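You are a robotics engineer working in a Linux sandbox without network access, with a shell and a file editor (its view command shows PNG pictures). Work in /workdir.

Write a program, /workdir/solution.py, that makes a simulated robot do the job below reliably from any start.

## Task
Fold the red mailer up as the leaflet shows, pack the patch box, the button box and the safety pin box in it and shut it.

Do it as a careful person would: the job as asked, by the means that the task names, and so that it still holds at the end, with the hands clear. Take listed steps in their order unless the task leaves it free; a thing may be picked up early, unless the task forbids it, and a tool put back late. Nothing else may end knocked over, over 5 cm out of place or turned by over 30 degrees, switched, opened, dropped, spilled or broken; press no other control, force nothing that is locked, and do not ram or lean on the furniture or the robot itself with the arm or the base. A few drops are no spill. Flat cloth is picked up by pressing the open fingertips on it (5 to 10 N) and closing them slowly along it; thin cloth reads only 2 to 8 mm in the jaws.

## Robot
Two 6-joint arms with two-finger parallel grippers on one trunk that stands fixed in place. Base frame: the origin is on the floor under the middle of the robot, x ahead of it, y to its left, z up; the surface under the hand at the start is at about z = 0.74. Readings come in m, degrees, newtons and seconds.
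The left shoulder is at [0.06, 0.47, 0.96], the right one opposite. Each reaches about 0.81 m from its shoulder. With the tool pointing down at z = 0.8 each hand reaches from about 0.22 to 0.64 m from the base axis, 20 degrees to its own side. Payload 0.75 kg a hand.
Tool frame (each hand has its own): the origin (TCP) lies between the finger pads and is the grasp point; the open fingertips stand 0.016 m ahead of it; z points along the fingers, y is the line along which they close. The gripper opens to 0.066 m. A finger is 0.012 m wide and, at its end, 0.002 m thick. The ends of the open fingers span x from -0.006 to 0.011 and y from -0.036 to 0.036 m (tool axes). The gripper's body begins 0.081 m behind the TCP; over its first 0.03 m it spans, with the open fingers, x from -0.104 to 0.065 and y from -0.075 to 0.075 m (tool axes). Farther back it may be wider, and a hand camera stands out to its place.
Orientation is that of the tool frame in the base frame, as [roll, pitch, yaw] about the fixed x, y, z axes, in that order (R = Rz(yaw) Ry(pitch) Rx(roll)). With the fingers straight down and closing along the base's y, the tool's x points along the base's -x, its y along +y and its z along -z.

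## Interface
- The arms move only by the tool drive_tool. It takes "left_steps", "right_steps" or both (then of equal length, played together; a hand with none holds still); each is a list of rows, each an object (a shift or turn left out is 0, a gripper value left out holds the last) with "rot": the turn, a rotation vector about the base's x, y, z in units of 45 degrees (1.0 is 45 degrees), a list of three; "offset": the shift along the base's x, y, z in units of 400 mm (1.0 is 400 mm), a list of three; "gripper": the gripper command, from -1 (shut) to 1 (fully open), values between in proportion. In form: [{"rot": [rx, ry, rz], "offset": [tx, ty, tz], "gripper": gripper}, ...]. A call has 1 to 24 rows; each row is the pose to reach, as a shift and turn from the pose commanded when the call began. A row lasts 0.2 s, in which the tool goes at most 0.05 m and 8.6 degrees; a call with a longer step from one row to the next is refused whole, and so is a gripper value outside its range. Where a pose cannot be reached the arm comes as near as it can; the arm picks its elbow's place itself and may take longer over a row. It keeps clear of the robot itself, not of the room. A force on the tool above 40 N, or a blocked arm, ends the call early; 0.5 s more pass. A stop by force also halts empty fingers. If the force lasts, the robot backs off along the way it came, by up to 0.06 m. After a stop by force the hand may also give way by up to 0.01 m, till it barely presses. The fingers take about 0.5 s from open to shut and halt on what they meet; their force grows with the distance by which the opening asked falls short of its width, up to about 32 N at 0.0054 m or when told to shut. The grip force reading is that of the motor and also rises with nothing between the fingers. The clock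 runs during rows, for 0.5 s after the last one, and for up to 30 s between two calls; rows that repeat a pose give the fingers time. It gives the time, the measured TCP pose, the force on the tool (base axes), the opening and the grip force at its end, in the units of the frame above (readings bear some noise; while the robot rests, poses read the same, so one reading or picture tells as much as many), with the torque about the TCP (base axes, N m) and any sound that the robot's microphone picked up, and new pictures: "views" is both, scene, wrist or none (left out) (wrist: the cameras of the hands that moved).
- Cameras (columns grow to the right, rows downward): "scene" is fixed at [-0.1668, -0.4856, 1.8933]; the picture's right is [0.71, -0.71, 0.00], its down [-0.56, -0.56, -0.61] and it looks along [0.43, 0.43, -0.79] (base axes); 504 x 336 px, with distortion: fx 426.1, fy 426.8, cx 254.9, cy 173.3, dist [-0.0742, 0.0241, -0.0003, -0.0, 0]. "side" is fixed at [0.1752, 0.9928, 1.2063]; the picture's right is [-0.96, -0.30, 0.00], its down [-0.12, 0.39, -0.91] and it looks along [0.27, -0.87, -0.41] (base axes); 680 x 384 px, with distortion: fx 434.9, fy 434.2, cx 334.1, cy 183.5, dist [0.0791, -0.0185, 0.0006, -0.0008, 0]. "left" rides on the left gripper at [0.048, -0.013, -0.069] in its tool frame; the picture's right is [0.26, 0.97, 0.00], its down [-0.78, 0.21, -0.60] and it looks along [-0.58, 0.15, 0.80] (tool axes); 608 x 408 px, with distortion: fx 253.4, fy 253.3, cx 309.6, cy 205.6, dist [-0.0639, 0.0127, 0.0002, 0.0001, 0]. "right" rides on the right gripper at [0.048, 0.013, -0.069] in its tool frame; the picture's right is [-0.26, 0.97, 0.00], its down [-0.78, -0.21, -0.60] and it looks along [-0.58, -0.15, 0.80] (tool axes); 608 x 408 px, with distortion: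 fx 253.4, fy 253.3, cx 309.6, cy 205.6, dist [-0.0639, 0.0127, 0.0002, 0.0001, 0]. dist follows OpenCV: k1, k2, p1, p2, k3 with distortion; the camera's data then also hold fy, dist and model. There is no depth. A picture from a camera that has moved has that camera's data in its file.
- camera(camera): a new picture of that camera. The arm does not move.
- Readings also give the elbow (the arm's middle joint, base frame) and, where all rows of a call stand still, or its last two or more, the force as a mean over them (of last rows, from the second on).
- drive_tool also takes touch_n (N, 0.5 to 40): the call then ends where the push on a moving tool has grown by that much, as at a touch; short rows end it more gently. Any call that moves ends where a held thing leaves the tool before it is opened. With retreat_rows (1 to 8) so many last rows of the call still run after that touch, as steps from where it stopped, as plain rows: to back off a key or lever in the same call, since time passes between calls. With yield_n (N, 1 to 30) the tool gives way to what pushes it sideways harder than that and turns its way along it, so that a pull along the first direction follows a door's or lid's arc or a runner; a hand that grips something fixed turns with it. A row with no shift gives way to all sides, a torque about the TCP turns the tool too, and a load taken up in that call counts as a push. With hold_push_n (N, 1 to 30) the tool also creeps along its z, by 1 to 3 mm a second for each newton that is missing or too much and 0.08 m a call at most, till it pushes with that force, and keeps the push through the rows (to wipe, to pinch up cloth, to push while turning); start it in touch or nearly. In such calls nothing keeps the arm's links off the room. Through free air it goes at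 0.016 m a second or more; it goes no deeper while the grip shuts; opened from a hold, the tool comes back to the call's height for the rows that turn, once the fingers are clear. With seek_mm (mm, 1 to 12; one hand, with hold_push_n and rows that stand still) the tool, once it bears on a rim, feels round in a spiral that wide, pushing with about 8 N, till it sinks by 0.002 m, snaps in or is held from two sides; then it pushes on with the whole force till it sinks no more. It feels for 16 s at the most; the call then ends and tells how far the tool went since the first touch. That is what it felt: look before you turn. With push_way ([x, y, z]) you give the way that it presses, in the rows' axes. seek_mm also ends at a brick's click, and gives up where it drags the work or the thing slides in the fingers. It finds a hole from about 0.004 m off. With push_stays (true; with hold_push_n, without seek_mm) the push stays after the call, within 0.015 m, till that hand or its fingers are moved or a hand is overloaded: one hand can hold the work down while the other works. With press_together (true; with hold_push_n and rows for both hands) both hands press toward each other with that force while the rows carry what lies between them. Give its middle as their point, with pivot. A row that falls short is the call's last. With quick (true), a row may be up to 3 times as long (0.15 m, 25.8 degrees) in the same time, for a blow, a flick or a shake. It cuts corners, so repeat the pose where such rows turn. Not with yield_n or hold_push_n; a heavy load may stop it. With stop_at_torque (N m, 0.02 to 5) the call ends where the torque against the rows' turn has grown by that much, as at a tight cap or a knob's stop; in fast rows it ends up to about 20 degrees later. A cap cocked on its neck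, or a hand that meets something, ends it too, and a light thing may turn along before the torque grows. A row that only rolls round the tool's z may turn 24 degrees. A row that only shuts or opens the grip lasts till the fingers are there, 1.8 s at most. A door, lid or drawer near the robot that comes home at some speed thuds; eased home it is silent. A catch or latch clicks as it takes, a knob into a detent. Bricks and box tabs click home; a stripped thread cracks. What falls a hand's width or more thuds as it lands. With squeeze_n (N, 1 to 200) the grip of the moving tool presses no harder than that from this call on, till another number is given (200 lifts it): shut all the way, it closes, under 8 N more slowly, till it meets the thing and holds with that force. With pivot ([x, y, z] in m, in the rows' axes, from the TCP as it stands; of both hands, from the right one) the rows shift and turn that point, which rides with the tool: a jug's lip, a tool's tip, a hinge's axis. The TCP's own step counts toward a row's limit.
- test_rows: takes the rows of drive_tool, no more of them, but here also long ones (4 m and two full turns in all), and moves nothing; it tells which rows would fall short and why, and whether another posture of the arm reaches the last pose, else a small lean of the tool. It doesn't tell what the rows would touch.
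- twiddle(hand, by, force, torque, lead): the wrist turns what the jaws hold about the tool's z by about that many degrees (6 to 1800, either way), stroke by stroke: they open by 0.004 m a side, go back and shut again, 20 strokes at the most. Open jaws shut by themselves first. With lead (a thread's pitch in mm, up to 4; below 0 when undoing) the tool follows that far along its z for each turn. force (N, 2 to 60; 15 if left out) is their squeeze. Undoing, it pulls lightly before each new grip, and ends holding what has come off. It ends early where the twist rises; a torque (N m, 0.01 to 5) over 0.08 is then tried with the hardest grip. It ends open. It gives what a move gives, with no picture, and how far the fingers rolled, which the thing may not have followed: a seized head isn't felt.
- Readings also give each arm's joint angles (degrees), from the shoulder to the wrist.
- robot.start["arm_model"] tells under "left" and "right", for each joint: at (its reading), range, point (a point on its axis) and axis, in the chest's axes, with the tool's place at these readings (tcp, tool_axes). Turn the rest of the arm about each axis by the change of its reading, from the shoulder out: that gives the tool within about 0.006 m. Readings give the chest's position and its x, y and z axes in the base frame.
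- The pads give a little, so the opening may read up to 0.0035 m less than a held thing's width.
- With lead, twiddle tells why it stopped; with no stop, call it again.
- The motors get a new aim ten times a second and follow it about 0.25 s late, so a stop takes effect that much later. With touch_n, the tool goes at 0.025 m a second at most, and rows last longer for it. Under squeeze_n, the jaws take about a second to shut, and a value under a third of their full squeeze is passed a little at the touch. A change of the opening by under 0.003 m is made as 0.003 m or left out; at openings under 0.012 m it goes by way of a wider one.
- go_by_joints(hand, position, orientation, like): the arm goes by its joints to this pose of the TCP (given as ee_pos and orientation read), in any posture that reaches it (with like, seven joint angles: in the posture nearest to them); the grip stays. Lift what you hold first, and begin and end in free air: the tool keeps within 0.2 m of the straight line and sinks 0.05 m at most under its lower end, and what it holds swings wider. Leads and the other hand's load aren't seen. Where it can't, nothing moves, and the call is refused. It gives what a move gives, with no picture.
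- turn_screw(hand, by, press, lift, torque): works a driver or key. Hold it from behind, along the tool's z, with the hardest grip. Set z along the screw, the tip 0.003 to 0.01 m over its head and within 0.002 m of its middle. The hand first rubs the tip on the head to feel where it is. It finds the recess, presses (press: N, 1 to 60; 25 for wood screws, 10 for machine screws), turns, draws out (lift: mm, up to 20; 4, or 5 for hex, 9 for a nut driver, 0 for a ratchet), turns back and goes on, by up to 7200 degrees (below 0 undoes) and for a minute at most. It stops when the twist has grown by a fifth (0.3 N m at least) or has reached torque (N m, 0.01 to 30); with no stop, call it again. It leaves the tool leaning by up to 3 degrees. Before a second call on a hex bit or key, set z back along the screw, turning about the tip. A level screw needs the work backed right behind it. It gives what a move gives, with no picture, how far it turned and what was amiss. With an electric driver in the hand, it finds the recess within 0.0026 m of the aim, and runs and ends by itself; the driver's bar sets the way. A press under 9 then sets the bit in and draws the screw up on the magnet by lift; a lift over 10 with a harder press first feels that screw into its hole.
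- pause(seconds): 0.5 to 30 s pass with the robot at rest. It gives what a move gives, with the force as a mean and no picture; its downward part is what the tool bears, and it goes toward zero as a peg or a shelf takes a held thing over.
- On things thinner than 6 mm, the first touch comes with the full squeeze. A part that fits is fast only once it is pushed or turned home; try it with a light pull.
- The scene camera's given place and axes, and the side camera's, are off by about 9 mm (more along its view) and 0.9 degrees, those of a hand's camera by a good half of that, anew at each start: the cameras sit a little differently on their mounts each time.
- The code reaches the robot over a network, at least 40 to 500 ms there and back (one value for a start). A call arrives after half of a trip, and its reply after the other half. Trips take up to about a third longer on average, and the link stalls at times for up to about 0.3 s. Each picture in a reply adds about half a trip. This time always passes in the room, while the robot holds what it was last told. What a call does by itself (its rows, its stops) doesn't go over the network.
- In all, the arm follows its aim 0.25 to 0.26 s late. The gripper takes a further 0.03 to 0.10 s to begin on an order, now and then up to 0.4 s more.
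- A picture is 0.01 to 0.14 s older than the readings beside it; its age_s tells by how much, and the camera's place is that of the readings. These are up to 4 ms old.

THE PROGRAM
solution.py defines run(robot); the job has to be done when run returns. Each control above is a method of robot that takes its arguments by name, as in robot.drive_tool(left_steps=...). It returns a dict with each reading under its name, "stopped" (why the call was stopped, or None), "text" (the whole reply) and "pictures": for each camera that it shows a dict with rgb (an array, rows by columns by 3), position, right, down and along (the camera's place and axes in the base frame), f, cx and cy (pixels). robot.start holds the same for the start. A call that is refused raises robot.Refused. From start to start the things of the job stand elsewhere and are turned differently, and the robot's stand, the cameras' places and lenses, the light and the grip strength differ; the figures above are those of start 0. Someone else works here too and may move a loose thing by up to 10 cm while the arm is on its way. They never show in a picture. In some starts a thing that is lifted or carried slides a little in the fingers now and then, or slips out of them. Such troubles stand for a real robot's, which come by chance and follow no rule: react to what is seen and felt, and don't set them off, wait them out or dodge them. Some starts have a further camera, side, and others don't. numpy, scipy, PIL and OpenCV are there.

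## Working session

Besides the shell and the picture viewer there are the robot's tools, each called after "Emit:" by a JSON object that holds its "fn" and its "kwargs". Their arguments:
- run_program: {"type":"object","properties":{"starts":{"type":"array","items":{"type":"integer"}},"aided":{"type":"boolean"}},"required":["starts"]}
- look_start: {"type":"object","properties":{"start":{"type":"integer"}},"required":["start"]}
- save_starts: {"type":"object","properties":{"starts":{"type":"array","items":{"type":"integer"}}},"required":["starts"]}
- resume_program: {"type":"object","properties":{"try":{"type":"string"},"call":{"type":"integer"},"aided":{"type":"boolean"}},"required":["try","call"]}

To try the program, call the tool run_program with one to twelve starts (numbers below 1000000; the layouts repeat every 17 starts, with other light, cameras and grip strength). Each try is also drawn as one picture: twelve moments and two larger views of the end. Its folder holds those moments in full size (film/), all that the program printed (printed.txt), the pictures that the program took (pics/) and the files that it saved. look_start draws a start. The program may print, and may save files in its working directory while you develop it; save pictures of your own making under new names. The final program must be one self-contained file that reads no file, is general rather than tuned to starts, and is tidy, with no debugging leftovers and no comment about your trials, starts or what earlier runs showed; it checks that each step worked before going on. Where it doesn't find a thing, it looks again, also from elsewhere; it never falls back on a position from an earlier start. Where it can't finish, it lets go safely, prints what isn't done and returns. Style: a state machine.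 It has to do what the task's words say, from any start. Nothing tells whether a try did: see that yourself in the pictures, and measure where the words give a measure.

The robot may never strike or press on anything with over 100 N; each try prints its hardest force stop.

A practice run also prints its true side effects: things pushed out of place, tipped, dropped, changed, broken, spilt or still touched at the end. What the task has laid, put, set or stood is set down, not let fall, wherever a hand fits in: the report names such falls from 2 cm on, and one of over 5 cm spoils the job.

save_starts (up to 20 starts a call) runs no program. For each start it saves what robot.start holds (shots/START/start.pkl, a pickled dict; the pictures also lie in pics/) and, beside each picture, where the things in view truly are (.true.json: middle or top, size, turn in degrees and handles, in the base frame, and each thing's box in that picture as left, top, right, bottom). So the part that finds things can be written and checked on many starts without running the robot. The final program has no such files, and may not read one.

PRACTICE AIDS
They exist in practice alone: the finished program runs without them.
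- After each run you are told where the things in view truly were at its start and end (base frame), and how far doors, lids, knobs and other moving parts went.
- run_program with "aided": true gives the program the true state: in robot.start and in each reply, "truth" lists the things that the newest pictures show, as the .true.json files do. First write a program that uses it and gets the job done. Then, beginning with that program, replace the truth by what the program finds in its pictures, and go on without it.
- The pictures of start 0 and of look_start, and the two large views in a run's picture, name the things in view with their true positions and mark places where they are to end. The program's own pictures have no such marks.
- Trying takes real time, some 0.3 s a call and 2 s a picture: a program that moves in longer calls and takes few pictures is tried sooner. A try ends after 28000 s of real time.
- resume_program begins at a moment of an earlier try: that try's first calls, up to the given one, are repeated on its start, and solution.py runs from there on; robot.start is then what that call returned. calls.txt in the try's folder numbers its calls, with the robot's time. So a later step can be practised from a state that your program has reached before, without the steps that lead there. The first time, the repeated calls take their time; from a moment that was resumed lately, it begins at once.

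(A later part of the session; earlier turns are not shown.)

Emit:
{"fn": "run_program", "kwargs": {"starts": [92,93,94,95,96,97,98,99,100,101,102,104]}}

```text
start 92: the program ran to its end; ended at 1269 s after 727 calls; force stops 0; side effects: none; picture: runs/083_start92/film.png
truly, at the start (base frame, m): red mailer middle [0.415, 0.293, 0.741], turned -85.0 degrees; patch box middle [0.455, -0.036, 0.748], turned -94.0 degrees; red mailer inside top [0.419, 0.293, 0.743], turned -85.0 degrees; button box middle [0.345, -0.072, 0.748], turned -85.0 degrees; safety pin box middle [0.531, -0.058, 0.748], turned -77.0 degrees; red mailer right inner wall middle [0.435, 0.079, 0.741], turned to 0.0 degrees (shut 90.0, open 0.0); red mailer right wall top middle [0.431, 0.118, 0.741], turned to 0.0 degrees (shut 90.0, open 0.0); red mailer right front ear middle [0.332, 0.163, 0.741], turned to -0.0 degrees (shut 90.0, open 0.0); red mailer right outer wall middle [0.427, 0.158, 0.741], turned to -0.0 degrees (shut 90.0, open 0.0); red mailer front wall middle [0.32, 0.284, 0.741], turned to 0.0 degrees (shut 90.0, open 0.0); red mailer left front ear middle [0.31, 0.405, 0.741], turned to -0.0 degrees (shut 90.0, open 0.0); red mailer right back ear middle [0.52, 0.18, 0.741], turned to 0.0 degrees (shut 90.0, open 0.0); red mailer left outer wall middle [0.403, 0.427, 0.741], turned to -0.0 degrees (shut 90.0, open 0.0); red mailer left wall top middle [0.399, 0.467, 0.741], turned to 0.0 degrees (shut 90.0, open 0.0); red mailer back wall middle [0.51, 0.301, 0.741], turned to -0.0 degrees (shut 90.0, open 0.0); red mailer left back ear middle [0.498, 0.422, 0.741], turned to 0.0 degrees (shut 90.0, open 0.0)
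truly, at the end (base frame, m): red mailer middle [0.377, 0.007, 0.741], turned -88.0 degrees; patch box middle [0.378, 0.059, 0.751], turned 1.0 degrees; red mailer inside top [0.381, 0.007, 0.743], turned -88.0 degrees; button box middle [0.383, -0.052, 0.751], turned 3.0 degrees; safety pin box middle [0.38, 0.002, 0.751], turned 2.0 degrees; red mailer left wall top middle [0.373, 0.102, 0.815], turned to 89.8 degrees (shut 90.0, open 0.0); red mailer right wall top middle [0.38, -0.088, 0.814], turned to 90.7 degrees (shut 90.0, open 0.0); red mailer left front ear middle [0.341, 0.101, 0.777], turned to 89.5 degrees (shut 90.0, open 0.0); red mailer left outer wall middle [0.373, 0.105, 0.778], turned to 89.6 degrees (shut 90.0, open 0.0); red mailer left lid wing middle [0.375, 0.094, 0.785], turned to 89.8 degrees (shut 90.0, open 0.0); red mailer left inner wall middle [0.374, 0.098, 0.779], turned to 89.6 degrees (shut 90.0, open 0.0); red mailer right front ear middle [0.347, -0.089, 0.777], turned to 89.5 degrees (shut 90.0, open 0.0); red mailer left back ear middle [0.405, 0.103, 0.776], turned to 89.5 degrees (shut 90.0, open 0.0); red mailer right outer wall middle [0.38, -0.092, 0.778], turned to 89.6 degrees (shut 90.0, open 0.0); red mailer right inner wall middle [0.38, -0.084, 0.778], turned to 88.7 degrees (shut 90.0, open 0.0); red mailer right lid wing middle [0.381, -0.08, 0.785], turned to 90.1 degrees (shut 90.0, open 0.0)
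truly, parts that move: red mailer right inner wall turns from 90 (shut) to 0 (open) degrees: 0 at the start, 0 to 109.6 on the way, 88.7 at the end; red mailer right wall top turns from 90 (shut) to 0 (open) degrees: 0 at the start, -0.2 to 98.8 on the way, 90.7 at the end; red mailer right front ear turns from 90 (shut) to 0 (open) degrees: -0 at the start, -27.8 to 150 on the way, 89.5 at the end; red mailer right outer wall turns from 90 (shut) to 0 (open) degrees: -0 at the start, -0.4 to 90.3 on the way, 89.6 at the end; red mailer front wall turns from 90 (shut) to 0 (open) degrees: 0 at the start, 0 to 148.4 on the way, 89.4 at the end; red mailer left front ear turns from 90 (shut) to 0 (open) degrees: -0 at the start, -27.8 to 151.7 on the way, 89.5 at the end; red mailer right back ear turns from 90 (shut) to 0 (open) degrees: 0 at the start, -24 to 156.4 on the way, 89.5 at the end; red mailer left outer wall turns from 90 (shut) to 0 (open) degrees: -0 at the start, -0.4 to 90.3 on the way, 89.6 at the end

start 93: the program ran to its end; ended at 1375 s after 804 calls; force stops 0; side effects: none; picture: runs/083_start93/film.png
truly, at the start (base frame, m): red mailer middle [0.378, 0.315, 0.741], turned -83.0 degrees; patch box middle [0.373, -0.034, 0.748], turned -100.0 degrees; red mailer inside top [0.382, 0.316, 0.743], turned -83.0 degrees; button box middle [0.276, -0.061, 0.748], turned -75.0 degrees; safety pin box middle [0.496, -0.06, 0.748], turned -72.0 degrees; red mailer right inner wall middle [0.403, 0.102, 0.741], turned to 0.0 degrees (shut 90.0, open 0.0); red mailer right wall top middle [0.399, 0.141, 0.741], turned to 0.0 degrees (shut 90.0, open 0.0); red mailer right front ear middle [0.299, 0.183, 0.741], turned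 to -0.0 degrees (shut 90.0, open 0.0); red mailer right outer wall middle [0.394, 0.181, 0.741], turned to -0.0 degrees (shut 90.0, open 0.0); red mailer front wall middle [0.284, 0.304, 0.741], turned to 0.0 degrees (shut 90.0, open 0.0); red mailer left front ear middle [0.271, 0.425, 0.741], turned to -0.0 degrees (shut 90.0, open 0.0); red mailer right back ear middle [0.486, 0.205, 0.741], turned to 0.0 degrees (shut 90.0, open 0.0); red mailer left outer wall middle [0.363, 0.449, 0.741], turned to -0.0 degrees (shut 90.0, open 0.0); red mailer back wall middle [0.473, 0.326, 0.741], turned to -0.0 degrees (shut 90.0, open 0.0); red mailer left wall top middle [0.358, 0.489, 0.741], turned to 0.0 degrees (shut 90.0, open 0.0)
truly, at the end (base frame, m): red mailer middle [0.381, 0.007, 0.741], turned -90.0 degrees; patch box middle [0.387, 0.059, 0.751], turned -1.0 degrees; red mailer inside top [0.385, 0.007, 0.743], turned -90.0 degrees; button box middle [0.384, -0.052, 0.751], turned 1.0 degrees; safety pin box middle [0.383, 0.002, 0.751], turned 1.0 degrees; red mailer left wall top middle [0.38, 0.102, 0.815], turned to 89.7 degrees (shut 90.0, open 0.0); red mailer right wall top middle [0.381, -0.089, 0.815], turned to 89.7 degrees (shut 90.0, open 0.0); red mailer left front ear middle [0.347, 0.101, 0.777], turned to 89.5 degrees (shut 90.0, open 0.0); red mailer left outer wall middle [0.38, 0.105, 0.778], turned to 89.6 degrees (shut 90.0, open 0.0); red mailer left lid wing middle [0.382, 0.094, 0.785], turned to 89.4 degrees (shut 90.0, open 0.0); red mailer left inner wall middle [0.38, 0.098, 0.779], turned to 89.8 degrees (shut 90.0, open 0.0); red mailer right front ear middle [0.349, -0.089, 0.777], turned to 89.5 degrees (shut 90.0, open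 0.0); red mailer right outer wall middle [0.381, -0.092, 0.778], turned to 89.6 degrees (shut 90.0, open 0.0); red mailer left back ear middle [0.412, 0.102, 0.776], turned to 89.5 degrees (shut 90.0, open 0.0); red mailer right lid wing middle [0.383, -0.081, 0.785], turned to 89.7 degrees (shut 90.0, open 0.0); red mailer right inner wall middle [0.381, -0.085, 0.779], turned to 89.7 degrees (shut 90.0, open 0.0)
truly, parts that move: red mailer right inner wall turns from 90 (shut) to 0 (open) degrees: 0 at the start, 0 to 107.6 on the way, 89.7 at the end; red mailer right wall top turns from 90 (shut) to 0 (open) degrees: 0 at the start, -0.3 to 98.3 on the way, 89.7 at the end; red mailer right front ear turns from 90 (shut) to 0 (open) degrees: -0 at the start, -27.8 to 152.5 on the way, 89.5 at the end; red mailer right outer wall turns from 90 (shut) to 0 (open) degrees: -0 at the start, -2.4 to 90.3 on the way, 89.6 at the end; red mailer front wall turns from 90 (shut) to 0 (open) degrees: 0 at the start, 0 to 148.4 on the way, 89.4 at the end; red mailer left front ear turns from 90 (shut) to 0 (open) degrees: -0 at the start, -27.8 to 152.2 on the way, 89.5 at the end; red mailer right back ear turns from 90 (shut) to 0 (open) degrees: 0 at the start, -20.1 to 155.3 on the way, 89.5 at the end; red mailer left outer wall turns from 90 (shut) to 0 (open) degrees: -0 at the start, -0.2 to 90.3 on the way, 89.6 at the end

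start 94: the program ran to its end; ended at 1528 s after 850 calls; force stops 0; side effects: none; picture: runs/083_start94/film.png
truly, at the start (base frame, m): red mailer middle [0.377, 0.286, 0.741], turned -84.0 degrees; patch box middle [0.401, -0.105, 0.748], turned -94.0 degrees; red mailer inside top [0.381, 0.286, 0.743], turned -84.0 degrees; button box middle [0.282, -0.034, 0.748], turned -76.0 degrees; safety pin box middle [0.476, -0.042, 0.748], turned -85.0 degrees; red mailer right inner wall middle [0.399, 0.073, 0.741], turned to 0.0 degrees (shut 90.0, open 0.0); red mailer front wall middle [0.283, 0.276, 0.741], turned to 0.0 degrees (shut 90.0, open 0.0); red mailer right wall top middle [0.395, 0.112, 0.741], turned to 0.0 degrees (shut 90.0, open 0.0); red mailer left front ear middle [0.271, 0.397, 0.741], turned to -0.0 degrees (shut 90.0, open 0.0); red mailer left outer wall middle [0.363, 0.42, 0.741], turned to -0.0 degrees (shut 90.0, open 0.0); red mailer left wall top middle [0.359, 0.46, 0.741], turned to 0.0 degrees (shut 90.0, open 0.0); red mailer right outer wall middle [0.391, 0.151, 0.741], turned to -0.0 degrees (shut 90.0, open 0.0); red mailer back wall middle [0.472, 0.295, 0.741], turned to -0.0 degrees (shut 90.0, open 0.0); red mailer right front ear middle [0.296, 0.155, 0.741], turned to -0.0 degrees (shut 90.0, open 0.0); red mailer left back ear middle [0.458, 0.416, 0.741], turned to 0.0 degrees (shut 90.0, open 0.0); red mailer left inner wall middle [0.355, 0.499, 0.741], turned to 0.0 degrees (shut 90.0, open 0.0)
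truly, at the end (base frame, m): red mailer middle [0.377, 0.013, 0.741], turned -89.0 degrees; patch box middle [0.385, 0.067, 0.751], turned -2.0 degrees; red mailer inside top [0.381, 0.013, 0.743], turned -89.0 degrees; button box middle [0.381, -0.045, 0.751], turned 2.0 degrees; safety pin box middle [0.379, 0.009, 0.751], turned 1.0 degrees; red mailer left wall top middle [0.376, 0.109, 0.815], turned to 90.1 degrees (shut 90.0, open 0.0); red mailer left front ear middle [0.343, 0.108, 0.777], turned to 89.5 degrees (shut 90.0, open 0.0); red mailer left outer wall middle [0.376, 0.112, 0.778], turned to 89.6 degrees (shut 90.0, open 0.0); red mailer right wall top middle [0.378, -0.082, 0.814], turned to 90.4 degrees (shut 90.0, open 0.0); red mailer left lid wing middle [0.377, 0.1, 0.785], turned to 90.5 degrees (shut 90.0, open 0.0); red mailer left inner wall middle [0.376, 0.105, 0.779], turned to 89.3 degrees (shut 90.0, open 0.0); red mailer left back ear middle [0.408, 0.109, 0.776], turned to 89.5 degrees (shut 90.0, open 0.0); red mailer right front ear middle [0.345, -0.082, 0.777], turned to 89.5 degrees (shut 90.0, open 0.0); red mailer right outer wall middle [0.378, -0.085, 0.778], turned to 89.6 degrees (shut 90.0, open 0.0); red mailer right inner wall middle [0.378, -0.078, 0.779], turned to 89.1 degrees (shut 90.0, open 0.0); red mailer right lid wing middle [0.379, -0.074, 0.785], turned to 89.9 degrees (shut 90.0, open 0.0)
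truly, parts that move: red mailer right inner wall turns from 90 (shut) to 0 (open) degrees: 0 at the start, 0 to 107.1 on the way, 89.1 at the end; red mailer front wall turns from 90 (shut) to 0 (open) degrees: 0 at the start, 0 to 148.4 on the way, 89.3 at the end; red mailer right wall top turns from 90 (shut) to 0 (open) degrees: 0 at the start, -0.2 to 98.3 on the way, 90.4 at the end; red mailer left front ear turns from 90 (shut) to 0 (open) degrees: -0 at the start, -27.8 to 152.8 on the way, 89.5 at the end; red mailer left outer wall turns from 90 (shut) to 0 (open) degrees: -0 at the start, -0.3 to 90.3 on the way, 89.6 at the end; red mailer left wall top turns from 90 (shut) to 0 (open) degrees: 0 at the start, 0 to 99.3 on the way, 90.1 at the end; red mailer right outer wall turns from 90 (shut) to 0 (open) degrees: -0 at the start, -2.2 to 90.3 on the way, 89.6 at the end; red mailer back wall turns from 90 (shut) to 0 (open) degrees: -0 at the start, -0 to 91 on the way, 91 at the end
Stopped while trying to pack the safety pin box: stopped in row 4 (right hand): the held thing left the tool; the commanded pose is now the measured one
Stopped while trying to pack the safety pin box: the right hand cannot reach [ 0.35  -0.099  0.895]

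start 95: the program ran to its end; ended at 1265 s after 713 calls; force stops 0; side effects: none; picture: runs/083_start95/film.png
truly, at the start (base frame, m): red mailer middle [0.422, 0.262, 0.741], turned -85.0 degrees; patch box middle [0.42, -0.115, 0.748], turned -75.0 degrees; red mailer inside top [0.426, 0.262, 0.743], turned -85.0 degrees; button box middle [0.332, -0.127, 0.748], turned -79.0 degrees; safety pin box middle [0.519, -0.101, 0.748], turned -88.0 degrees; red mailer right front ear middle [0.338, 0.133, 0.741], turned to -0.0 degrees (shut 90.0, open 0.0); red mailer front wall middle [0.327, 0.254, 0.741], turned to 0.0 degrees (shut 90.0, open 0.0); red mailer right inner wall middle [0.439, 0.048, 0.741], turned to 0.0 degrees (shut 90.0, open 0.0); red mailer right outer wall middle [0.433, 0.127, 0.741], turned to -0.0 degrees (shut 90.0, open 0.0); red mailer right wall top middle [0.436, 0.088, 0.741], turned to 0.0 degrees (shut 90.0, open 0.0); red mailer left front ear middle [0.319, 0.375, 0.741], turned to -0.0 degrees (shut 90.0, open 0.0); red mailer right back ear middle [0.526, 0.148, 0.741], turned to 0.0 degrees (shut 90.0, open 0.0); red mailer back wall middle [0.518, 0.27, 0.741], turned to -0.0 degrees (shut 90.0, open 0.0)
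truly, at the end (base frame, m): red mailer middle [0.377, 0.009, 0.741], turned -89.0 degrees; patch box middle [0.378, 0.061, 0.751], turned 1.0 degrees; red mailer inside top [0.381, 0.009, 0.743], turned -89.0 degrees; button box middle [0.378, -0.049, 0.751], turned 3.0 degrees; safety pin box middle [0.378, 0.005, 0.751], turned 2.0 degrees; red mailer left wall top middle [0.375, 0.104, 0.815], turned to 88.9 degrees (shut 90.0, open 0.0); red mailer right wall top middle [0.379, -0.086, 0.815], turned to 89.9 degrees (shut 90.0, open 0.0); red mailer left front ear middle [0.342, 0.103, 0.777], turned to 89.5 degrees (shut 90.0, open 0.0); red mailer left outer wall middle [0.375, 0.108, 0.778], turned to 89.6 degrees (shut 90.0, open 0.0); red mailer left inner wall middle [0.375, 0.101, 0.779], turned to 90.6 degrees (shut 90.0, open 0.0); red mailer left lid wing middle [0.376, 0.096, 0.785], turned to 90.8 degrees (shut 90.0, open 0.0); tea towel middle [0.452, 0.651, 0.76], its own corners [[0.495, 0.638, 0.741], [0.531, 0.758, 0.742], [0.454, 0.738, 0.742], [0.337, 0.594, 0.741]], 24% lying open; red mailer left back ear middle [0.406, 0.105, 0.776], turned to 89.5 degrees (shut 90.0, open 0.0); red mailer right front ear middle [0.346, -0.087, 0.777], turned to 89.6 degrees (shut 90.0, open 0.0); red mailer right outer wall middle [0.379, -0.089, 0.778], turned to 89.6 degrees (shut 90.0, open 0.0); red mailer right inner wall middle [0.379, -0.082, 0.779], turned to 89.6 degrees (shut 90.0, open 0.0)
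truly, parts that move: red mailer right front ear turns from 90 (shut) to 0 (open) degrees: -0 at the start, -34 to 158.6 on the way, 89.6 at the end; red mailer front wall turns from 90 (shut) to 0 (open) degrees: 0 at the start, 0 to 149.9 on the way, 89.3 at the end; red mailer right inner wall turns from 90 (shut) to 0 (open) degrees: 0 at the start, 0 to 110.5 on the way, 89.6 at the end; red mailer right outer wall turns from 90 (shut) to 0 (open) degrees: -0 at the start, -1.9 to 90.3 on the way, 89.6 at the end; red mailer right wall top turns from 90 (shut) to 0 (open) degrees: 0 at the start, -0.1 to 97.8 on the way, 89.9 at the end; red mailer left front ear turns from 90 (shut) to 0 (open) degrees: -0 at the start, -34 to 150.2 on the way, 89.5 at the end; red mailer right back ear turns from 90 (shut) to 0 (open) degrees: 0 at the start, -24.4 to 153.5 on the way, 89.5 at the end; red mailer back wall turns from 90 (shut) to 0 (open) degrees: -0 at the start, -0 to 91 on the way, 91 at the end

start 96: the program ran to its end; ended at 1569 s after 877 calls; force stops 0; side effects: none; picture: runs/083_start96/film.png
truly, at the start (base frame, m): red mailer middle [0.377, 0.277, 0.741], turned -85.0 degrees; patch box middle [0.401, -0.068, 0.748], turned -86.0 degrees; red mailer inside top [0.381, 0.278, 0.743], turned -85.0 degrees; button box middle [0.298, -0.078, 0.748], turned -118.0 degrees; safety pin box middle [0.477, -0.031, 0.748], turned -96.0 degrees; red mailer right inner wall middle [0.396, 0.064, 0.741], turned to 0.0 degrees (shut 90.0, open 0.0); red mailer right wall top middle [0.392, 0.103, 0.741], turned to 0.0 degrees (shut 90.0, open 0.0); red mailer right outer wall middle [0.389, 0.143, 0.741], turned to -0.0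 degrees (shut 90.0, open 0.0); red mailer right front ear middle [0.294, 0.148, 0.741], turned to -0.0 degrees (shut 90.0, open 0.0); red mailer front wall middle [0.282, 0.269, 0.741], turned to 0.0 degrees (shut 90.0, open 0.0); red mailer left outer wall middle [0.365, 0.412, 0.741], turned to -0.0 degrees (shut 90.0, open 0.0); red mailer right back ear middle [0.482, 0.165, 0.741], turned to 0.0 degrees (shut 90.0, open 0.0); red mailer left front ear middle [0.273, 0.39, 0.741], turned to -0.0 degrees (shut 90.0, open 0.0); red mailer back wall middle [0.472, 0.286, 0.741], turned to -0.0 degrees (shut 90.0, open 0.0); red mailer left back ear middle [0.46, 0.406, 0.741], turned to 0.0 degrees (shut 90.0, open 0.0); red mailer left wall top middle [0.362, 0.451, 0.741], turned to 0.0 degrees (shut 90.0, open 0.0)
truly, at the end (base frame, m): red mailer middle [0.379, 0.013, 0.741], turned -92.0 degrees; patch box middle [0.386, 0.064, 0.751], turned -4.0 degrees; red mailer inside top [0.383, 0.013, 0.743], turned -92.0 degrees; button box middle [0.384, -0.046, 0.751], turned 0.0 degrees; safety pin box middle [0.38, 0.005, 0.751], turned -1.0 degrees; red mailer left wall top middle [0.381, 0.108, 0.814], turned to 90.6 degrees (shut 90.0, open 0.0); red mailer left front ear middle [0.348, 0.109, 0.777], turned to 89.5 degrees (shut 90.0, open 0.0); red mailer left outer wall middle [0.381, 0.112, 0.778], turned to 89.6 degrees (shut 90.0, open 0.0); red mailer right wall top middle [0.376, -0.082, 0.815], turned to 89.0 degrees (shut 90.0, open 0.0); red mailer left lid wing middle [0.382, 0.1, 0.785], turned to 90.4 degrees (shut 90.0, open 0.0); red mailer left inner wall middle [0.381, 0.104, 0.778], turned to 88.8 degrees (shut 90.0, open 0.0); red mailer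 left back ear middle [0.413, 0.107, 0.776], turned to 89.5 degrees (shut 90.0, open 0.0); red mailer right front ear middle [0.343, -0.081, 0.777], turned to 89.6 degrees (shut 90.0, open 0.0); red mailer right outer wall middle [0.376, -0.085, 0.778], turned to 89.6 degrees (shut 90.0, open 0.0); tea towel middle [0.402, 0.701, 0.76], its own corners [[0.445, 0.688, 0.741], [0.481, 0.808, 0.742], [0.404, 0.788, 0.742], [0.287, 0.644, 0.741]], 24% lying open; red mailer right inner wall middle [0.376, -0.078, 0.779], turned to 90.4 degrees (shut 90.0, open 0.0)
truly, parts that move: red mailer right inner wall turns from 90 (shut) to 0 (open) degrees: 0 at the start, 0 to 110.5 on the way, 90.4 at the end; red mailer right wall top turns from 90 (shut) to 0 (open) degrees: 0 at the start, -0.2 to 97.6 on the way, 89 at the end; red mailer right outer wall turns from 90 (shut) to 0 (open) degrees: -0 at the start, -2.9 to 90.3 on the way, 89.6 at the end; red mailer right front ear turns from 90 (shut) to 0 (open) degrees: -0 at the start, -27.8 to 155.9 on the way, 89.6 at the end; red mailer front wall turns from 90 (shut) to 0 (open) degrees: 0 at the start, 0 to 148.3 on the way, 89.3 at the end; red mailer left outer wall turns from 90 (shut) to 0 (open) degrees: -0 at the start, -0.4 to 89.9 on the way, 89.6 at the end; red mailer right back ear turns from 90 (shut) to 0 (open) degrees: 0 at the start, -26.1 to 154.7 on the way, 89.5 at the end; red mailer left front ear turns from 90 (shut) to 0 (open) degrees: -0 at the start, -27.8 to 151 on the way, 89.5 at the end

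start 97: the program ran to its end; ended at 1410 s after 792 calls; force stops 0; side effects: none; picture: runs/083_start97/film.png
truly, at the start (base frame, m): red mailer middle [0.419, 0.298, 0.741], turned -86.0 degrees; patch box middle [0.413, -0.07, 0.748], turned -100.0 degrees; red mailer inside top [0.423, 0.298, 0.743], turned -86.0 degrees; button box middle [0.334, -0.038, 0.748], turned -101.0 degrees; safety pin box middle [0.511, -0.074, 0.748], turned -81.0 degrees; red mailer front wall middle [0.324, 0.291, 0.741], turned to 0.0 degrees (shut 90.0, open 0.0); red mailer right front ear middle [0.334, 0.17, 0.741], turned to -0.0 degrees (shut 90.0, open 0.0); red mailer right outer wall middle [0.428, 0.163, 0.741], turned to -0.0 degrees (shut 90.0, open 0.0); red mailer right wall top middle [0.431, 0.123, 0.741], turned to 0.0 degrees (shut 90.0, open 0.0); red mailer right inner wall middle [0.434, 0.084, 0.741], turned to 0.0 degrees (shut 90.0, open 0.0); red mailer left front ear middle [0.316, 0.412, 0.741], turned to -0.0 degrees (shut 90.0, open 0.0); red mailer back wall middle [0.514, 0.305, 0.741], turned to -0.0 degrees (shut 90.0, open 0.0); red mailer right back ear middle [0.521, 0.183, 0.741], turned to 0.0 degrees (shut 90.0, open 0.0); red mailer left outer wall middle [0.409, 0.432, 0.741], turned to -0.0 degrees (shut 90.0, open 0.0); red mailer left wall top middle [0.406, 0.472, 0.741], turned to 0.0 degrees (shut 90.0, open 0.0); red mailer left back ear middle [0.504, 0.426, 0.741], turned to 0.0 degrees (shut 90.0, open 0.0)
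truly, at the end (base frame, m): red mailer middle [0.381, 0.001, 0.741], turned -89.0 degrees; patch box middle [0.384, 0.053, 0.751], turned 0.0 degrees; red mailer inside top [0.385, 0.001, 0.743], turned -89.0 degrees; button box middle [0.384, -0.059, 0.751], turned 2.0 degrees; safety pin box middle [0.382, -0.006, 0.751], turned -178.0 degrees; red mailer left wall top middle [0.379, 0.096, 0.815], turned to 89.1 degrees (shut 90.0, open 0.0); red mailer right wall top middle [0.383, -0.095, 0.815], turned to 89.3 degrees (shut 90.0, open 0.0); red mailer left front ear middle [0.346, 0.095, 0.777], turned to 89.5 degrees (shut 90.0, open 0.0); red mailer left outer wall middle [0.379, 0.099, 0.778], turned to 89.6 degrees (shut 90.0, open 0.0); red mailer right front ear middle [0.35, -0.095, 0.777], turned to 89.5 degrees (shut 90.0, open 0.0); red mailer right outer wall middle [0.383, -0.098, 0.778], turned to 89.6 degrees (shut 90.0, open 0.0); red mailer left inner wall middle [0.379, 0.092, 0.779], turned to 90.3 degrees (shut 90.0, open 0.0); red mailer left lid wing middle [0.38, 0.087, 0.785], turned to 91.4 degrees (shut 90.0, open 0.0); red mailer right inner wall middle [0.382, -0.091, 0.779], turned to 90.2 degrees (shut 90.0, open 0.0); red mailer right lid wing middle [0.384, -0.086, 0.785], turned to 90.4 degrees (shut 90.0, open 0.0); red mailer left back ear middle [0.411, 0.096, 0.776], turned to 89.5 degrees (shut 90.0, open 0.0)
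truly, parts that move: red mailer front wall turns from 90 (shut) to 0 (open) degrees: 0 at the start, 0 to 147.9 on the way, 89.3 at the end; red mailer right front ear turns from 90 (shut) to 0 (open) degrees: -0 at the start, -27.6 to 153.2 on the way, 89.5 at the end; red mailer right outer wall turns from 90 (shut) to 0 (open) degrees: -0 at the start, -2.4 to 90.3 on the way, 89.6 at the end; red mailer right wall top turns from 90 (shut) to 0 (open) degrees: 0 at the start, -0.3 to 90.8 on the way, 89.3 at the end; red mailer right inner wall turns from 90 (shut) to 0 (open) degrees: 0 at the start, 0 to 108.8 on the way, 90.2 at the end; red mailer left front ear turns from 90 (shut) to 0 (open) degrees: -0 at the start, -27.6 to 151 on the way, 89.5 at the end; red mailer back wall turns from 90 (shut) to 0 (open) degrees: -0 at the start, -0 to 91 on the way, 91 at the end; red mailer right back ear turns from 90 (shut) to 0 (open) degrees: 0 at the start, -19.2 to 156.1 on the way, 89.5 at the end

start 98: the program ran to its end; ended at 1427 s after 800 calls; force stops 0; side effects: none; picture: runs/083_start98/film.png
truly, at the start (base frame, m): red mailer middle [0.425, 0.293, 0.741], turned -77.0 degrees; patch box middle [0.415, -0.044, 0.748], turned -91.0 degrees; red mailer inside top [0.429, 0.294, 0.743], turned -77.0 degrees; button box middle [0.345, -0.085, 0.748], turned -82.0 degrees; safety pin box middle [0.497, -0.052, 0.748], turned -58.0 degrees; red mailer right inner wall middle [0.474, 0.084, 0.741], turned to 0.0 degrees (shut 90.0, open 0.0); red mailer right front ear middle [0.362, 0.153, 0.741], turned to -0.0 degrees (shut 90.0, open 0.0); red mailer right wall top middle [0.465, 0.123, 0.741], turned to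 0.0 degrees (shut 90.0, open 0.0); red mailer right outer wall middle [0.456, 0.161, 0.741], turned to -0.0 degrees (shut 90.0, open 0.0); red mailer left outer wall middle [0.394, 0.424, 0.741], turned to -0.0 degrees (shut 90.0, open 0.0); red mailer left back ear middle [0.489, 0.433, 0.741], turned to 0.0 degrees (shut 90.0, open 0.0); red mailer left wall top middle [0.385, 0.463, 0.741], turned to 0.0 degrees (shut 90.0, open 0.0); red mailer back wall middle [0.518, 0.315, 0.741], turned to -0.0 degrees (shut 90.0, open 0.0); red mailer left front ear middle [0.306, 0.389, 0.741], turned to -0.0 degrees (shut 90.0, open 0.0); red mailer left inner wall middle [0.376, 0.501, 0.741], turned to 0.0 degrees (shut 90.0, open 0.0); red mailer front wall middle [0.333, 0.271, 0.741], turned to 0.0 degrees (shut 90.0, open 0.0)
truly, at the end (base frame, m): red mailer middle [0.38, 0.005, 0.741], turned -90.0 degrees; patch box middle [0.382, 0.057, 0.751], turned 0.0 degrees; red mailer inside top [0.384, 0.005, 0.743], turned -90.0 degrees; button box middle [0.383, -0.052, 0.751], turned 1.0 degrees; safety pin box middle [0.383, 0.0, 0.751], turned -179.0 degrees; red mailer left wall top middle [0.38, 0.1, 0.814], turned to 91.3 degrees (shut 90.0, open 0.0); red mailer right wall top middle [0.381, -0.09, 0.815], turned to 90.1 degrees (shut 90.0, open 0.0); red mailer left front ear middle [0.347, 0.1, 0.777], turned to 89.5 degrees (shut 90.0, open 0.0); red mailer left outer wall middle [0.38, 0.103, 0.778], turned to 89.6 degrees (shut 90.0, open 0.0); red mailer left inner wall middle [0.38, 0.096, 0.778], turned to 88.2 degrees (shut 90.0, open 0.0); red mailer left lid wing middle [0.382, 0.091, 0.785], turned to 92.0 degrees (shut 90.0, open 0.0); red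 mailer left back ear middle [0.412, 0.1, 0.776], turned to 89.5 degrees (shut 90.0, open 0.0); red mailer right front ear middle [0.348, -0.09, 0.777], turned to 89.5 degrees (shut 90.0, open 0.0); red mailer right outer wall middle [0.381, -0.094, 0.778], turned to 89.6 degrees (shut 90.0, open 0.0); red mailer right inner wall middle [0.381, -0.086, 0.779], turned to 89.4 degrees (shut 90.0, open 0.0); red mailer right lid wing middle [0.383, -0.082, 0.785], turned to 90.4 degrees (shut 90.0, open 0.0)
truly, parts that move: red mailer right inner wall turns from 90 (shut) to 0 (open) degrees: 0 at the start, 0 to 109.9 on the way, 89.4 at the end; red mailer right front ear turns from 90 (shut) to 0 (open) degrees: -0 at the start, -33.1 to 156.3 on the way, 89.5 at the end; red mailer right wall top turns from 90 (shut) to 0 (open) degrees: 0 at the start, -0.1 to 98.4 on the way, 90.1 at the end; red mailer right outer wall turns from 90 (shut) to 0 (open) degrees: -0 at the start, -0.5 to 90.3 on the way, 89.6 at the end; red mailer left outer wall turns from 90 (shut) to 0 (open) degrees: -0 at the start, -0.5 to 90.3 on the way, 89.6 at the end; red mailer left back ear turns from 90 (shut) to 0 (open) degrees: 0 at the start, -24.1 to 150.6 on the way, 89.5 at the end; red mailer left wall top turns from 90 (shut) to 0 (open) degrees: 0 at the start, 0 to 99.6 on the way, 91.3 at the end; red mailer back wall turns from 90 (shut) to 0 (open) degrees: -0 at the start, -0 to 90.9 on the way, 90.9 at the end

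start 99: the program ran to its end; ended at 1285 s after 756 calls; force stops 0; side effects: none; picture: runs/083_start99/film.png
truly, at the start (base frame, m): red mailer middle [0.422, 0.334, 0.741], turned -86.0 degrees; patch box middle [0.443, -0.014, 0.748], turned -81.0 degrees; red mailer inside top [0.426, 0.334, 0.743], turned -86.0 degrees; button box middle [0.343, 0.015, 0.748], turned -70.0 degrees; safety pin box middle [0.543, 0.005, 0.748], turned -116.0 degrees; red mailer right inner wall middle [0.436, 0.12, 0.741], turned to 0.0 degrees (shut 90.0, open 0.0); red mailer right wall top middle [0.434, 0.159, 0.741], turned to 0.0 degrees (shut 90.0, open 0.0); red mailer right front ear middle [0.336, 0.206, 0.741], turned to -0.0 degrees (shut 90.0, open 0.0); red mailer right outer wall middle [0.431, 0.199, 0.741], turned to -0.0 degrees (shut 90.0, open 0.0); red mailer front wall middle [0.327, 0.327, 0.741], turned to 0.0 degrees (shut 90.0, open 0.0); red mailer left front ear middle [0.319, 0.448, 0.741], turned to -0.0 degrees (shut 90.0, open 0.0); red mailer right back ear middle [0.524, 0.219, 0.741], turned to 0.0 degrees (shut 90.0, open 0.0); red mailer left outer wall middle [0.412, 0.468, 0.741], turned to -0.0 degrees (shut 90.0, open 0.0); red mailer left wall top middle [0.41, 0.508, 0.741], turned to 0.0 degrees (shut 90.0, open 0.0); mailer leaflet middle [0.747, -0.082, 0.873], turned -86.0 degrees; red mailer back wall middle [0.517, 0.34, 0.741], turned to -0.0 degrees (shut 90.0, open 0.0)
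truly, at the end (base frame, m): red mailer middle [0.382, 0.008, 0.741], turned -88.0 degrees; patch box middle [0.385, 0.062, 0.751], turned 0.0 degrees; red mailer inside top [0.386, 0.009, 0.743], turned -88.0 degrees; button box middle [0.388, -0.05, 0.751], turned 4.0 degrees; safety pin box middle [0.384, 0.005, 0.751], turned 3.0 degrees; red mailer left wall top middle [0.378, 0.104, 0.814], turned to 90.9 degrees (shut 90.0, open 0.0); red mailer right wall top middle [0.386, -0.087, 0.814], turned to 90.4 degrees (shut 90.0, open 0.0); red mailer left front ear middle [0.346, 0.102, 0.777], turned to 89.5 degrees (shut 90.0, open 0.0); red mailer left outer wall middle [0.378, 0.107, 0.778], turned to 89.6 degrees (shut 90.0, open 0.0); red mailer right front ear middle [0.354, -0.088, 0.777], turned to 89.5 degrees (shut 90.0, open 0.0); red mailer right outer wall middle [0.387, -0.09, 0.778], turned to 89.6 degrees (shut 90.0, open 0.0); red mailer left lid wing middle [0.38, 0.096, 0.785], turned to 89.7 degrees (shut 90.0, open 0.0); red mailer left inner wall middle [0.379, 0.1, 0.778], turned to 88.5 degrees (shut 90.0, open 0.0); red mailer right inner wall middle [0.386, -0.083, 0.779], turned to 89.0 degrees (shut 90.0, open 0.0); red mailer right lid wing middle [0.388, -0.078, 0.785], turned to 90.9 degrees (shut 90.0, open 0.0); red mailer left back ear middle [0.41, 0.105, 0.776], turned to 89.5 degrees (shut 90.0, open 0.0)
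truly, parts that move: red mailer right inner wall turns from 90 (shut) to 0 (open) degrees: 0 at the start, 0 to 110.1 on the way, 89 at the end; red mailer right wall top turns from 90 (shut) to 0 (open) degrees: 0 at the start, -0.2 to 98.4 on the way, 90.4 at the end; red mailer right front ear turns from 90 (shut) to 0 (open) degrees: -0 at the start, -34.3 to 153.4 on the way, 89.5 at the end; red mailer right outer wall turns from 90 (shut) to 0 (open) degrees: -0 at the start, -1.6 to 90.2 on the way, 89.6 at the end; red mailer front wall turns from 90 (shut) to 0 (open) degrees: 0 at the start, 0 to 149.9 on the way, 89.4 at the end; red mailer left front ear turns from 90 (shut) to 0 (open) degrees: -0 at the start, -34.3 to 153 on the way, 89.5 at the end; red mailer right back ear turns from 90 (shut) to 0 (open) degrees: 0 at the start, -14.6 to 156.6 on the way, 89.5 at the end; red mailer left outer wall turns from 90 (shut) to 0 (open) degrees: -0 at the start, -0.3 to 90.3 on the way, 89.6 at the end

start 100: the program ran to its end; ended at 1578 s after 714 calls; force stops 0; side effects: none; picture: runs/083_start100/film.png
truly, at the start (base frame, m): red mailer middle [0.379, 0.264, 0.741], turned -100.0 degrees; patch box middle [0.383, -0.143, 0.748], turned -79.0 degrees; red mailer inside top [0.383, 0.264, 0.743], turned -100.0 degrees; button box middle [0.298, -0.117, 0.748], turned -105.0 degrees; safety pin box middle [0.489, -0.079, 0.748], turned -113.0 degrees; red mailer right inner wall middle [0.342, 0.054, 0.741], turned to 0.0 degrees (shut 90.0, open 0.0); red mailer right wall top middle [0.349, 0.092, 0.741], turned to 0.0 degrees (shut 90.0, open 0.0); red mailer right outer wall middle [0.356, 0.131, 0.741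], turned to -0.0 degrees (shut 90.0, open 0.0); red mailer right back ear middle [0.451, 0.128, 0.741], turned to 0.0 degrees (shut 90.0, open 0.0); red mailer right front ear middle [0.265, 0.161, 0.741], turned to -0.0 degrees (shut 90.0, open 0.0); red mailer right lid wing middle [0.546, 0.119, 0.741], turned to 0.0 degrees (shut 90.0, open 0.0); red mailer front wall middle [0.286, 0.281, 0.741], turned to 0.0 degrees (shut 90.0, open 0.0); red mailer back wall middle [0.473, 0.248, 0.741], turned to -0.0 degrees (shut 90.0, open 0.0); red mailer left front ear middle [0.308, 0.4, 0.741], turned to -0.0 degrees (shut 90.0, open 0.0); mailer leaflet middle [0.729, -0.159, 0.873], turned -90.0 degrees; red mailer left outer wall middle [0.403, 0.397, 0.741], turned to -0.0 degrees (shut 90.0, open 0.0)
truly, at the end (base frame, m): red mailer middle [0.376, 0.013, 0.741], turned -89.0 degrees; patch box middle [0.38, 0.064, 0.751], turned 0.0 degrees; red mailer inside top [0.38, 0.013, 0.743], turned -89.0 degrees; button box middle [0.381, -0.044, 0.751], turned 1.0 degrees; safety pin box middle [0.379, 0.008, 0.751], turned 1.0 degrees; red mailer left wall top middle [0.375, 0.108, 0.815], turned to 90.2 degrees (shut 90.0, open 0.0); tea towel middle [0.402, 0.651, 0.76], its own corners [[0.445, 0.638, 0.741], [0.481, 0.758, 0.742], [0.404, 0.738, 0.742], [0.287, 0.594, 0.741]], 24% lying open; red mailer left front ear middle [0.342, 0.107, 0.777], turned to 89.5 degrees (shut 90.0, open 0.0); red mailer right wall top middle [0.377, -0.083, 0.814], turned to 90.7 degrees (shut 90.0, open 0.0); red mailer left outer wall middle [0.375, 0.111, 0.778], turned to 89.6 degrees (shut 90.0, open 0.0); red mailer left inner wall middle [0.375, 0.104, 0.779], turned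 to 89.3 degrees (shut 90.0, open 0.0); red mailer left lid wing middle [0.377, 0.099, 0.785], turned to 91.7 degrees (shut 90.0, open 0.0); red mailer left back ear middle [0.407, 0.108, 0.776], turned to 89.5 degrees (shut 90.0, open 0.0); red mailer right front ear middle [0.344, -0.083, 0.777], turned to 89.5 degrees (shut 90.0, open 0.0); red mailer right outer wall middle [0.377, -0.086, 0.778], turned to 89.6 degrees (shut 90.0, open 0.0); red mailer right inner wall middle [0.377, -0.079, 0.778], turned to 88.7 degrees (shut 90.0, open 0.0)
truly, parts that move: red mailer right inner wall turns from 90 (shut) to 0 (open) degrees: 0 at the start, 0 to 107.1 on the way, 88.7 at the end; red mailer right wall top turns from 90 (shut) to 0 (open) degrees: 0 at the start, -0.2 to 99.1 on the way, 90.7 at the end; red mailer right outer wall turns from 90 (shut) to 0 (open) degrees: -0 at the start, -1.7 to 90.3 on the way, 89.6 at the end; red mailer right back ear turns from 90 (shut) to 0 (open) degrees: 0 at the start, -26.2 to 152.3 on the way, 89.5 at the end; red mailer right front ear turns from 90 (shut) to 0 (open) degrees: -0 at the start, -25.8 to 153.1 on the way, 89.5 at the end; red mailer right lid wing turns from 90 (shut) to 0 (open) degrees: 0 at the start, -6 to 160.9 on the way, 91.7 at the end; red mailer front wall turns from 90 (shut) to 0 (open) degrees: 0 at the start, 0 to 147.3 on the way, 89.4 at the end; red mailer back wall turns from 90 (shut) to 0 (open) degrees: -0 at the start, -0 to 90.9 on the way, 90.9 at the end

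start 101: the program ran to its end; ended at 1496 s after 729 calls; force stops 0; side effects: none; picture: runs/083_start101/film.png
truly, at the start (base frame, m): red mailer middle [0.41, 0.291, 0.741], turned -96.0 degrees; patch box middle [0.433, -0.049, 0.748], turned -113.0 degrees; red mailer inside top [0.414, 0.29, 0.743], turned -96.0 degrees; button box middle [0.328, -0.077, 0.748], turned -107.0 degrees; safety pin box middle [0.535, -0.024, 0.748], turned -91.0 degrees; red mailer right front ear middle [0.304, 0.179, 0.741], turned to -0.0 degrees (shut 90.0, open 0.0); red mailer front wall middle [0.315, 0.3, 0.741], turned to 0.0 degrees (shut 90.0, open 0.0); red mailer right outer wall middle [0.397, 0.156, 0.741], turned to -0.0 degrees (shut 90.0, open 0.0); red mailer right wall top middle [0.393, 0.117, 0.741], turned to 0.0 degrees (shut 90.0, open 0.0); red mailer right back ear middle [0.492, 0.161, 0.741], turned to 0.0 degrees (shut 90.0, open 0.0); red mailer right inner wall middle [0.389, 0.078, 0.741], turned to 0.0 degrees (shut 90.0, open 0.0); red mailer back wall middle [0.505, 0.281, 0.741], turned to -0.0 degrees (shut 90.0, open 0.0); red mailer left front ear middle [0.328, 0.421, 0.741], turned to -0.0 degrees (shut 90.0, open 0.0); red mailer left outer wall middle [0.424, 0.425, 0.741], turned to -0.0 degrees (shut 90.0, open 0.0); red mailer left back ear middle [0.516, 0.402, 0.741], turned to 0.0 degrees (shut 90.0, open 0.0); red mailer left wall top middle [0.427, 0.465, 0.741], turned to 0.0 degrees (shut 90.0, open 0.0)
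truly, at the end (base frame, m): red mailer middle [0.375, 0.011, 0.741], turned -90.0 degrees; patch box middle [0.38, 0.062, 0.751], turned -1.0 degrees; red mailer inside top [0.379, 0.011, 0.743], turned -90.0 degrees; button box middle [0.377, -0.048, 0.751], turned 1.0 degrees; safety pin box middle [0.38, 0.005, 0.751], turned 0.0 degrees; red mailer left wall top middle [0.375, 0.106, 0.815], turned to 89.4 degrees (shut 90.0, open 0.0); red mailer right wall top middle [0.376, -0.085, 0.814], turned to 90.8 degrees (shut 90.0, open 0.0); red mailer left front ear middle [0.342, 0.106, 0.777], turned to 89.5 degrees (shut 90.0, open 0.0); red mailer left outer wall middle [0.375, 0.109, 0.778], turned to 89.6 degrees (shut 90.0, open 0.0); red mailer left inner wall middle [0.375, 0.102, 0.779], turned to 90.1 degrees (shut 90.0, open 0.0); red mailer left lid wing middle [0.377, 0.097, 0.785], turned to 91.9 degrees (shut 90.0, open 0.0); red mailer left back ear middle [0.407, 0.106, 0.776], turned to 89.5 degrees (shut 90.0, open 0.0); red mailer right front ear middle [0.343, -0.085, 0.777], turned to 89.5 degrees (shut 90.0, open 0.0); red mailer right outer wall middle [0.376, -0.088, 0.778], turned to 89.6 degrees (shut 90.0, open 0.0); red mailer right inner wall middle [0.376, -0.081, 0.778], turned to 88.6 degrees (shut 90.0, open 0.0); red mailer right lid wing middle [0.377, -0.076, 0.785], turned to 90.9 degrees (shut 90.0, open 0.0)
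truly, parts that move: red mailer right front ear turns from 90 (shut) to 0 (open) degrees: -0 at the start, -29.5 to 152.5 on the way, 89.5 at the end; red mailer front wall turns from 90 (shut) to 0 (open) degrees: 0 at the start, 0 to 148.9 on the way, 89.4 at the end; red mailer right outer wall turns from 90 (shut) to 0 (open) degrees: -0 at the start, -2 to 90.3 on the way, 89.6 at the end; red mailer right wall top turns from 90 (shut) to 0 (open) degrees: 0 at the start, -0.4 to 98.9 on the way, 90.8 at the end; red mailer right back ear turns from 90 (shut) to 0 (open) degrees: 0 at the start, -24 to 155 on the way, 89.5 at the end; red mailer right inner wall turns from 90 (shut) to 0 (open) degrees: 0 at the start, 0 to 109.5 on the way, 88.6 at the end; red mailer back wall turns from 90 (shut) to 0 (open) degrees: -0 at the start, -0 to 90.8 on the way, 90.8 at the end; red mailer left front ear turns from 90 (shut) to 0 (open) degrees: -0 at the start, -29.5 to 151.6 on the way, 89.5 at the end

start 102: the program ran to its end; ended at 1451 s after 715 calls; force stops 0; side effects: none; picture: runs/083_start102/film.png
truly, at the start (base frame, m): red mailer middle [0.361, 0.286, 0.741], turned -74.0 degrees; patch box middle [0.398, -0.048, 0.748], turned -84.0 degrees; red mailer inside top [0.365, 0.287, 0.743], turned -74.0 degrees; button box middle [0.298, -0.054, 0.748], turned -105.0 degrees; safety pin box middle [0.476, -0.035, 0.748], turned -108.0 degrees; red mailer right inner wall middle [0.42, 0.08, 0.741], turned to 0.0 degrees (shut 90.0, open 0.0); red mailer right wall top middle [0.409, 0.118, 0.741], turned to 0.0 degrees (shut 90.0, open 0.0); red mailer back wall middle [0.453, 0.312, 0.741], turned to -0.0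 degrees (shut 90.0, open 0.0); red mailer left outer wall middle [0.324, 0.416, 0.741], turned to -0.0 degrees (shut 90.0, open 0.0); red mailer left back ear middle [0.418, 0.428, 0.741], turned to 0.0 degrees (shut 90.0, open 0.0); red mailer right front ear middle [0.304, 0.143, 0.741], turned to -0.0 degrees (shut 90.0, open 0.0); red mailer left wall top middle [0.313, 0.454, 0.741], turned to 0.0 degrees (shut 90.0, open 0.0); red mailer right outer wall middle [0.398, 0.156, 0.741], turned to -0.0 degrees (shut 90.0, open 0.0); red mailer front wall middle [0.27, 0.26, 0.741], turned to 0.0 degrees (shut 90.0, open 0.0); red mailer left front ear middle [0.237, 0.377, 0.741], turned to -0.0 degrees (shut 90.0, open 0.0); red mailer left inner wall middle [0.302, 0.492, 0.741], turned to 0.0 degrees (shut 90.0, open 0.0)
truly, at the end (base frame, m): red mailer middle [0.373, 0.008, 0.741], turned -87.0 degrees; patch box middle [0.376, 0.06, 0.751], turned 2.0 degrees; red mailer inside top [0.377, 0.008, 0.743], turned -87.0 degrees; button box middle [0.383, -0.05, 0.751], turned 4.0 degrees; safety pin box middle [0.375, 0.003, 0.751], turned 3.0 degrees; red mailer left wall top middle [0.368, 0.103, 0.815], turned to 89.2 degrees (shut 90.0, open 0.0); red mailer right wall top middle [0.379, -0.087, 0.814], turned to 90.6 degrees (shut 90.0, open 0.0); red mailer left outer wall middle [0.368, 0.106, 0.778], turned to 89.6 degrees (shut 90.0, open 0.0); red mailer left front ear middle [0.335, 0.101, 0.777], turned to 89.5 degrees (shut 90.0, open 0.0); red mailer left inner wall middle [0.368, 0.099, 0.779], turned to 90.2 degrees (shut 90.0, open 0.0); red mailer left lid wing middle [0.37, 0.094, 0.785], turned to 90.9 degrees (shut 90.0, open 0.0);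 red mailer left back ear middle [0.4, 0.104, 0.776], turned to 89.5 degrees (shut 90.0, open 0.0); red mailer right front ear middle [0.346, -0.089, 0.777], turned to 89.6 degrees (shut 90.0, open 0.0); red mailer right outer wall middle [0.379, -0.091, 0.778], turned to 89.6 degrees (shut 90.0, open 0.0); red mailer right inner wall middle [0.378, -0.084, 0.778], turned to 88.8 degrees (shut 90.0, open 0.0); red mailer right lid wing middle [0.38, -0.078, 0.785], turned to 91.6 degrees (shut 90.0, open 0.0)
truly, parts that move: red mailer right inner wall turns from 90 (shut) to 0 (open) degrees: 0 at the start, 0 to 106.9 on the way, 88.8 at the end; red mailer right wall top turns from 90 (shut) to 0 (open) degrees: 0 at the start, -0.2 to 99 on the way, 90.6 at the end; red mailer back wall turns from 90 (shut) to 0 (open) degrees: -0 at the start, -0 to 91 on the way, 91 at the end; red mailer left outer wall turns from 90 (shut) to 0 (open) degrees: -0 at the start, -0.7 to 90.3 on the way, 89.6 at the end; red mailer left back ear turns from 90 (shut) to 0 (open) degrees: 0 at the start, -24.8 to 151.5 on the way, 89.5 at the end; red mailer right front ear turns from 90 (shut) to 0 (open) degrees: -0 at the start, -30.2 to 153.6 on the way, 89.6 at the end; red mailer left wall top turns from 90 (shut) to 0 (open) degrees: 0 at the start, -0.1 to 99.6 on the way, 89.2 at the end; red mailer right outer wall turns from 90 (shut) to 0 (open) degrees: -0 at the start, -1.1 to 90.3 on the way, 89.6 at the end

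start 104: the program ran to its end; ended at 1374 s after 733 calls; force stops 0; side effects: none; picture: runs/083_start104/film.png
truly, at the start (base frame, m): red mailer middle [0.365, 0.25, 0.741], turned -100.0 degrees; patch box middle [0.378, -0.131, 0.748], turned -88.0 degrees; red mailer inside top [0.369, 0.249, 0.743], turned -100.0 degrees; button box middle [0.292, -0.106, 0.748], turned -94.0 degrees; safety pin box middle [0.457, -0.097, 0.748], turned -84.0 degrees; red mailer right inner wall middle [0.326, 0.04, 0.741], turned to 0.0 degrees (shut 90.0, open 0.0); red mailer right wall top middle [0.333, 0.078, 0.741], turned to 0.0 degrees (shut 90.0, open 0.0); red mailer front wall middle [0.271, 0.267, 0.741], turned to 0.0 degrees (shut 90.0, open 0.0); red mailer right outer wall middle [0.341, 0.117, 0.741], turned to -0.0 degrees (shut 90.0, open 0.0); red mailer back wall middle [0.459, 0.233, 0.741], turned to -0.0 degrees (shut 90.0, open 0.0); red mailer right front ear middle [0.25, 0.148, 0.741], turned to -0.0 degrees (shut 90.0, open 0.0); red mailer right back ear middle [0.436, 0.114, 0.741], turned to 0.0 degrees (shut 90.0, open 0.0); red mailer left outer wall middle [0.389, 0.383, 0.741], turned to -0.0 degrees (shut 90.0, open 0.0); red mailer left front ear middle [0.294, 0.386, 0.741], turned to -0.0 degrees (shut 90.0, open 0.0); red mailer left back ear middle [0.479, 0.353, 0.741], turned to 0.0 degrees (shut 90.0, open 0.0); red mailer left wall top middle [0.396, 0.422, 0.741], turned to 0.0 degrees (shut 90.0, open 0.0)
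truly, at the end (base frame, m): red mailer middle [0.374, 0.008, 0.741], turned -89.0 degrees; patch box middle [0.379, 0.061, 0.751], turned 0.0 degrees; red mailer inside top [0.378, 0.008, 0.743], turned -89.0 degrees; button box middle [0.377, -0.047, 0.751], turned 1.0 degrees; safety pin box middle [0.377, 0.006, 0.751], turned 1.0 degrees; red mailer left wall top middle [0.372, 0.103, 0.815], turned to 88.6 degrees (shut 90.0, open 0.0); tea towel middle [0.402, 0.651, 0.76], its own corners [[0.445, 0.638, 0.741], [0.481, 0.758, 0.742], [0.404, 0.738, 0.742], [0.287, 0.594, 0.741]], 24% lying open; red mailer left front ear middle [0.34, 0.103, 0.777], turned to 89.5 degrees (shut 90.0, open 0.0); red mailer right wall top middle [0.375, -0.087, 0.814], turned to 90.4 degrees (shut 90.0, open 0.0); red mailer left outer wall middle [0.372, 0.107, 0.778], turned to 89.6 degrees (shut 90.0, open 0.0); red mailer left inner wall middle [0.372, 0.1, 0.779], turned to 90.8 degrees (shut 90.0, open 0.0); red mailer left lid wing middle [0.374, 0.094, 0.785], turned to 91.7 degrees (shut 90.0, open 0.0); red mailer left back ear middle [0.404, 0.104, 0.776], turned to 89.5 degrees (shut 90.0, open 0.0); red mailer right front ear middle [0.342, -0.087, 0.777], turned to 89.5 degrees (shut 90.0, open 0.0); red mailer right outer wall middle [0.375, -0.09, 0.778], turned to 89.6 degrees (shut 90.0, open 0.0); red mailer right inner wall middle [0.375, -0.083, 0.778], turned to 89.0 degrees (shut 90.0, open 0.0)
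truly, parts that move: red mailer right inner wall turns from 90 (shut) to 0 (open) degrees: 0 at the start, 0 to 110.1 on the way, 89 at the end; red mailer right wall top turns from 90 (shut) to 0 (open) degrees: 0 at the start, -0.3 to 98.3 on the way, 90.4 at the end; red mailer front wall turns from 90 (shut) to 0 (open) degrees: 0 at the start, 0 to 149 on the way, 89.4 at the end; red mailer right outer wall turns from 90 (shut) to 0 (open) degrees: -0 at the start, -2.4 to 90.3 on the way, 89.6 at the end; red mailer back wall turns from 90 (shut) to 0 (open) degrees: -0 at the start, -0 to 90.9 on the way, 90.8 at the end; red mailer right front ear turns from 90 (shut) to 0 (open) degrees: -0 at the start, -30 to 155.4 on the way, 89.5 at the end; red mailer right back ear turns from 90 (shut) to 0 (open) degrees: 0 at the start, -21.4 to 155.9 on the way, 89.5 at the end; red mailer left outer wall turns from 90 (shut) to 0 (open) degrees: -0 at the start, -0.8 to 90.3 on the way, 89.6 at the end
```

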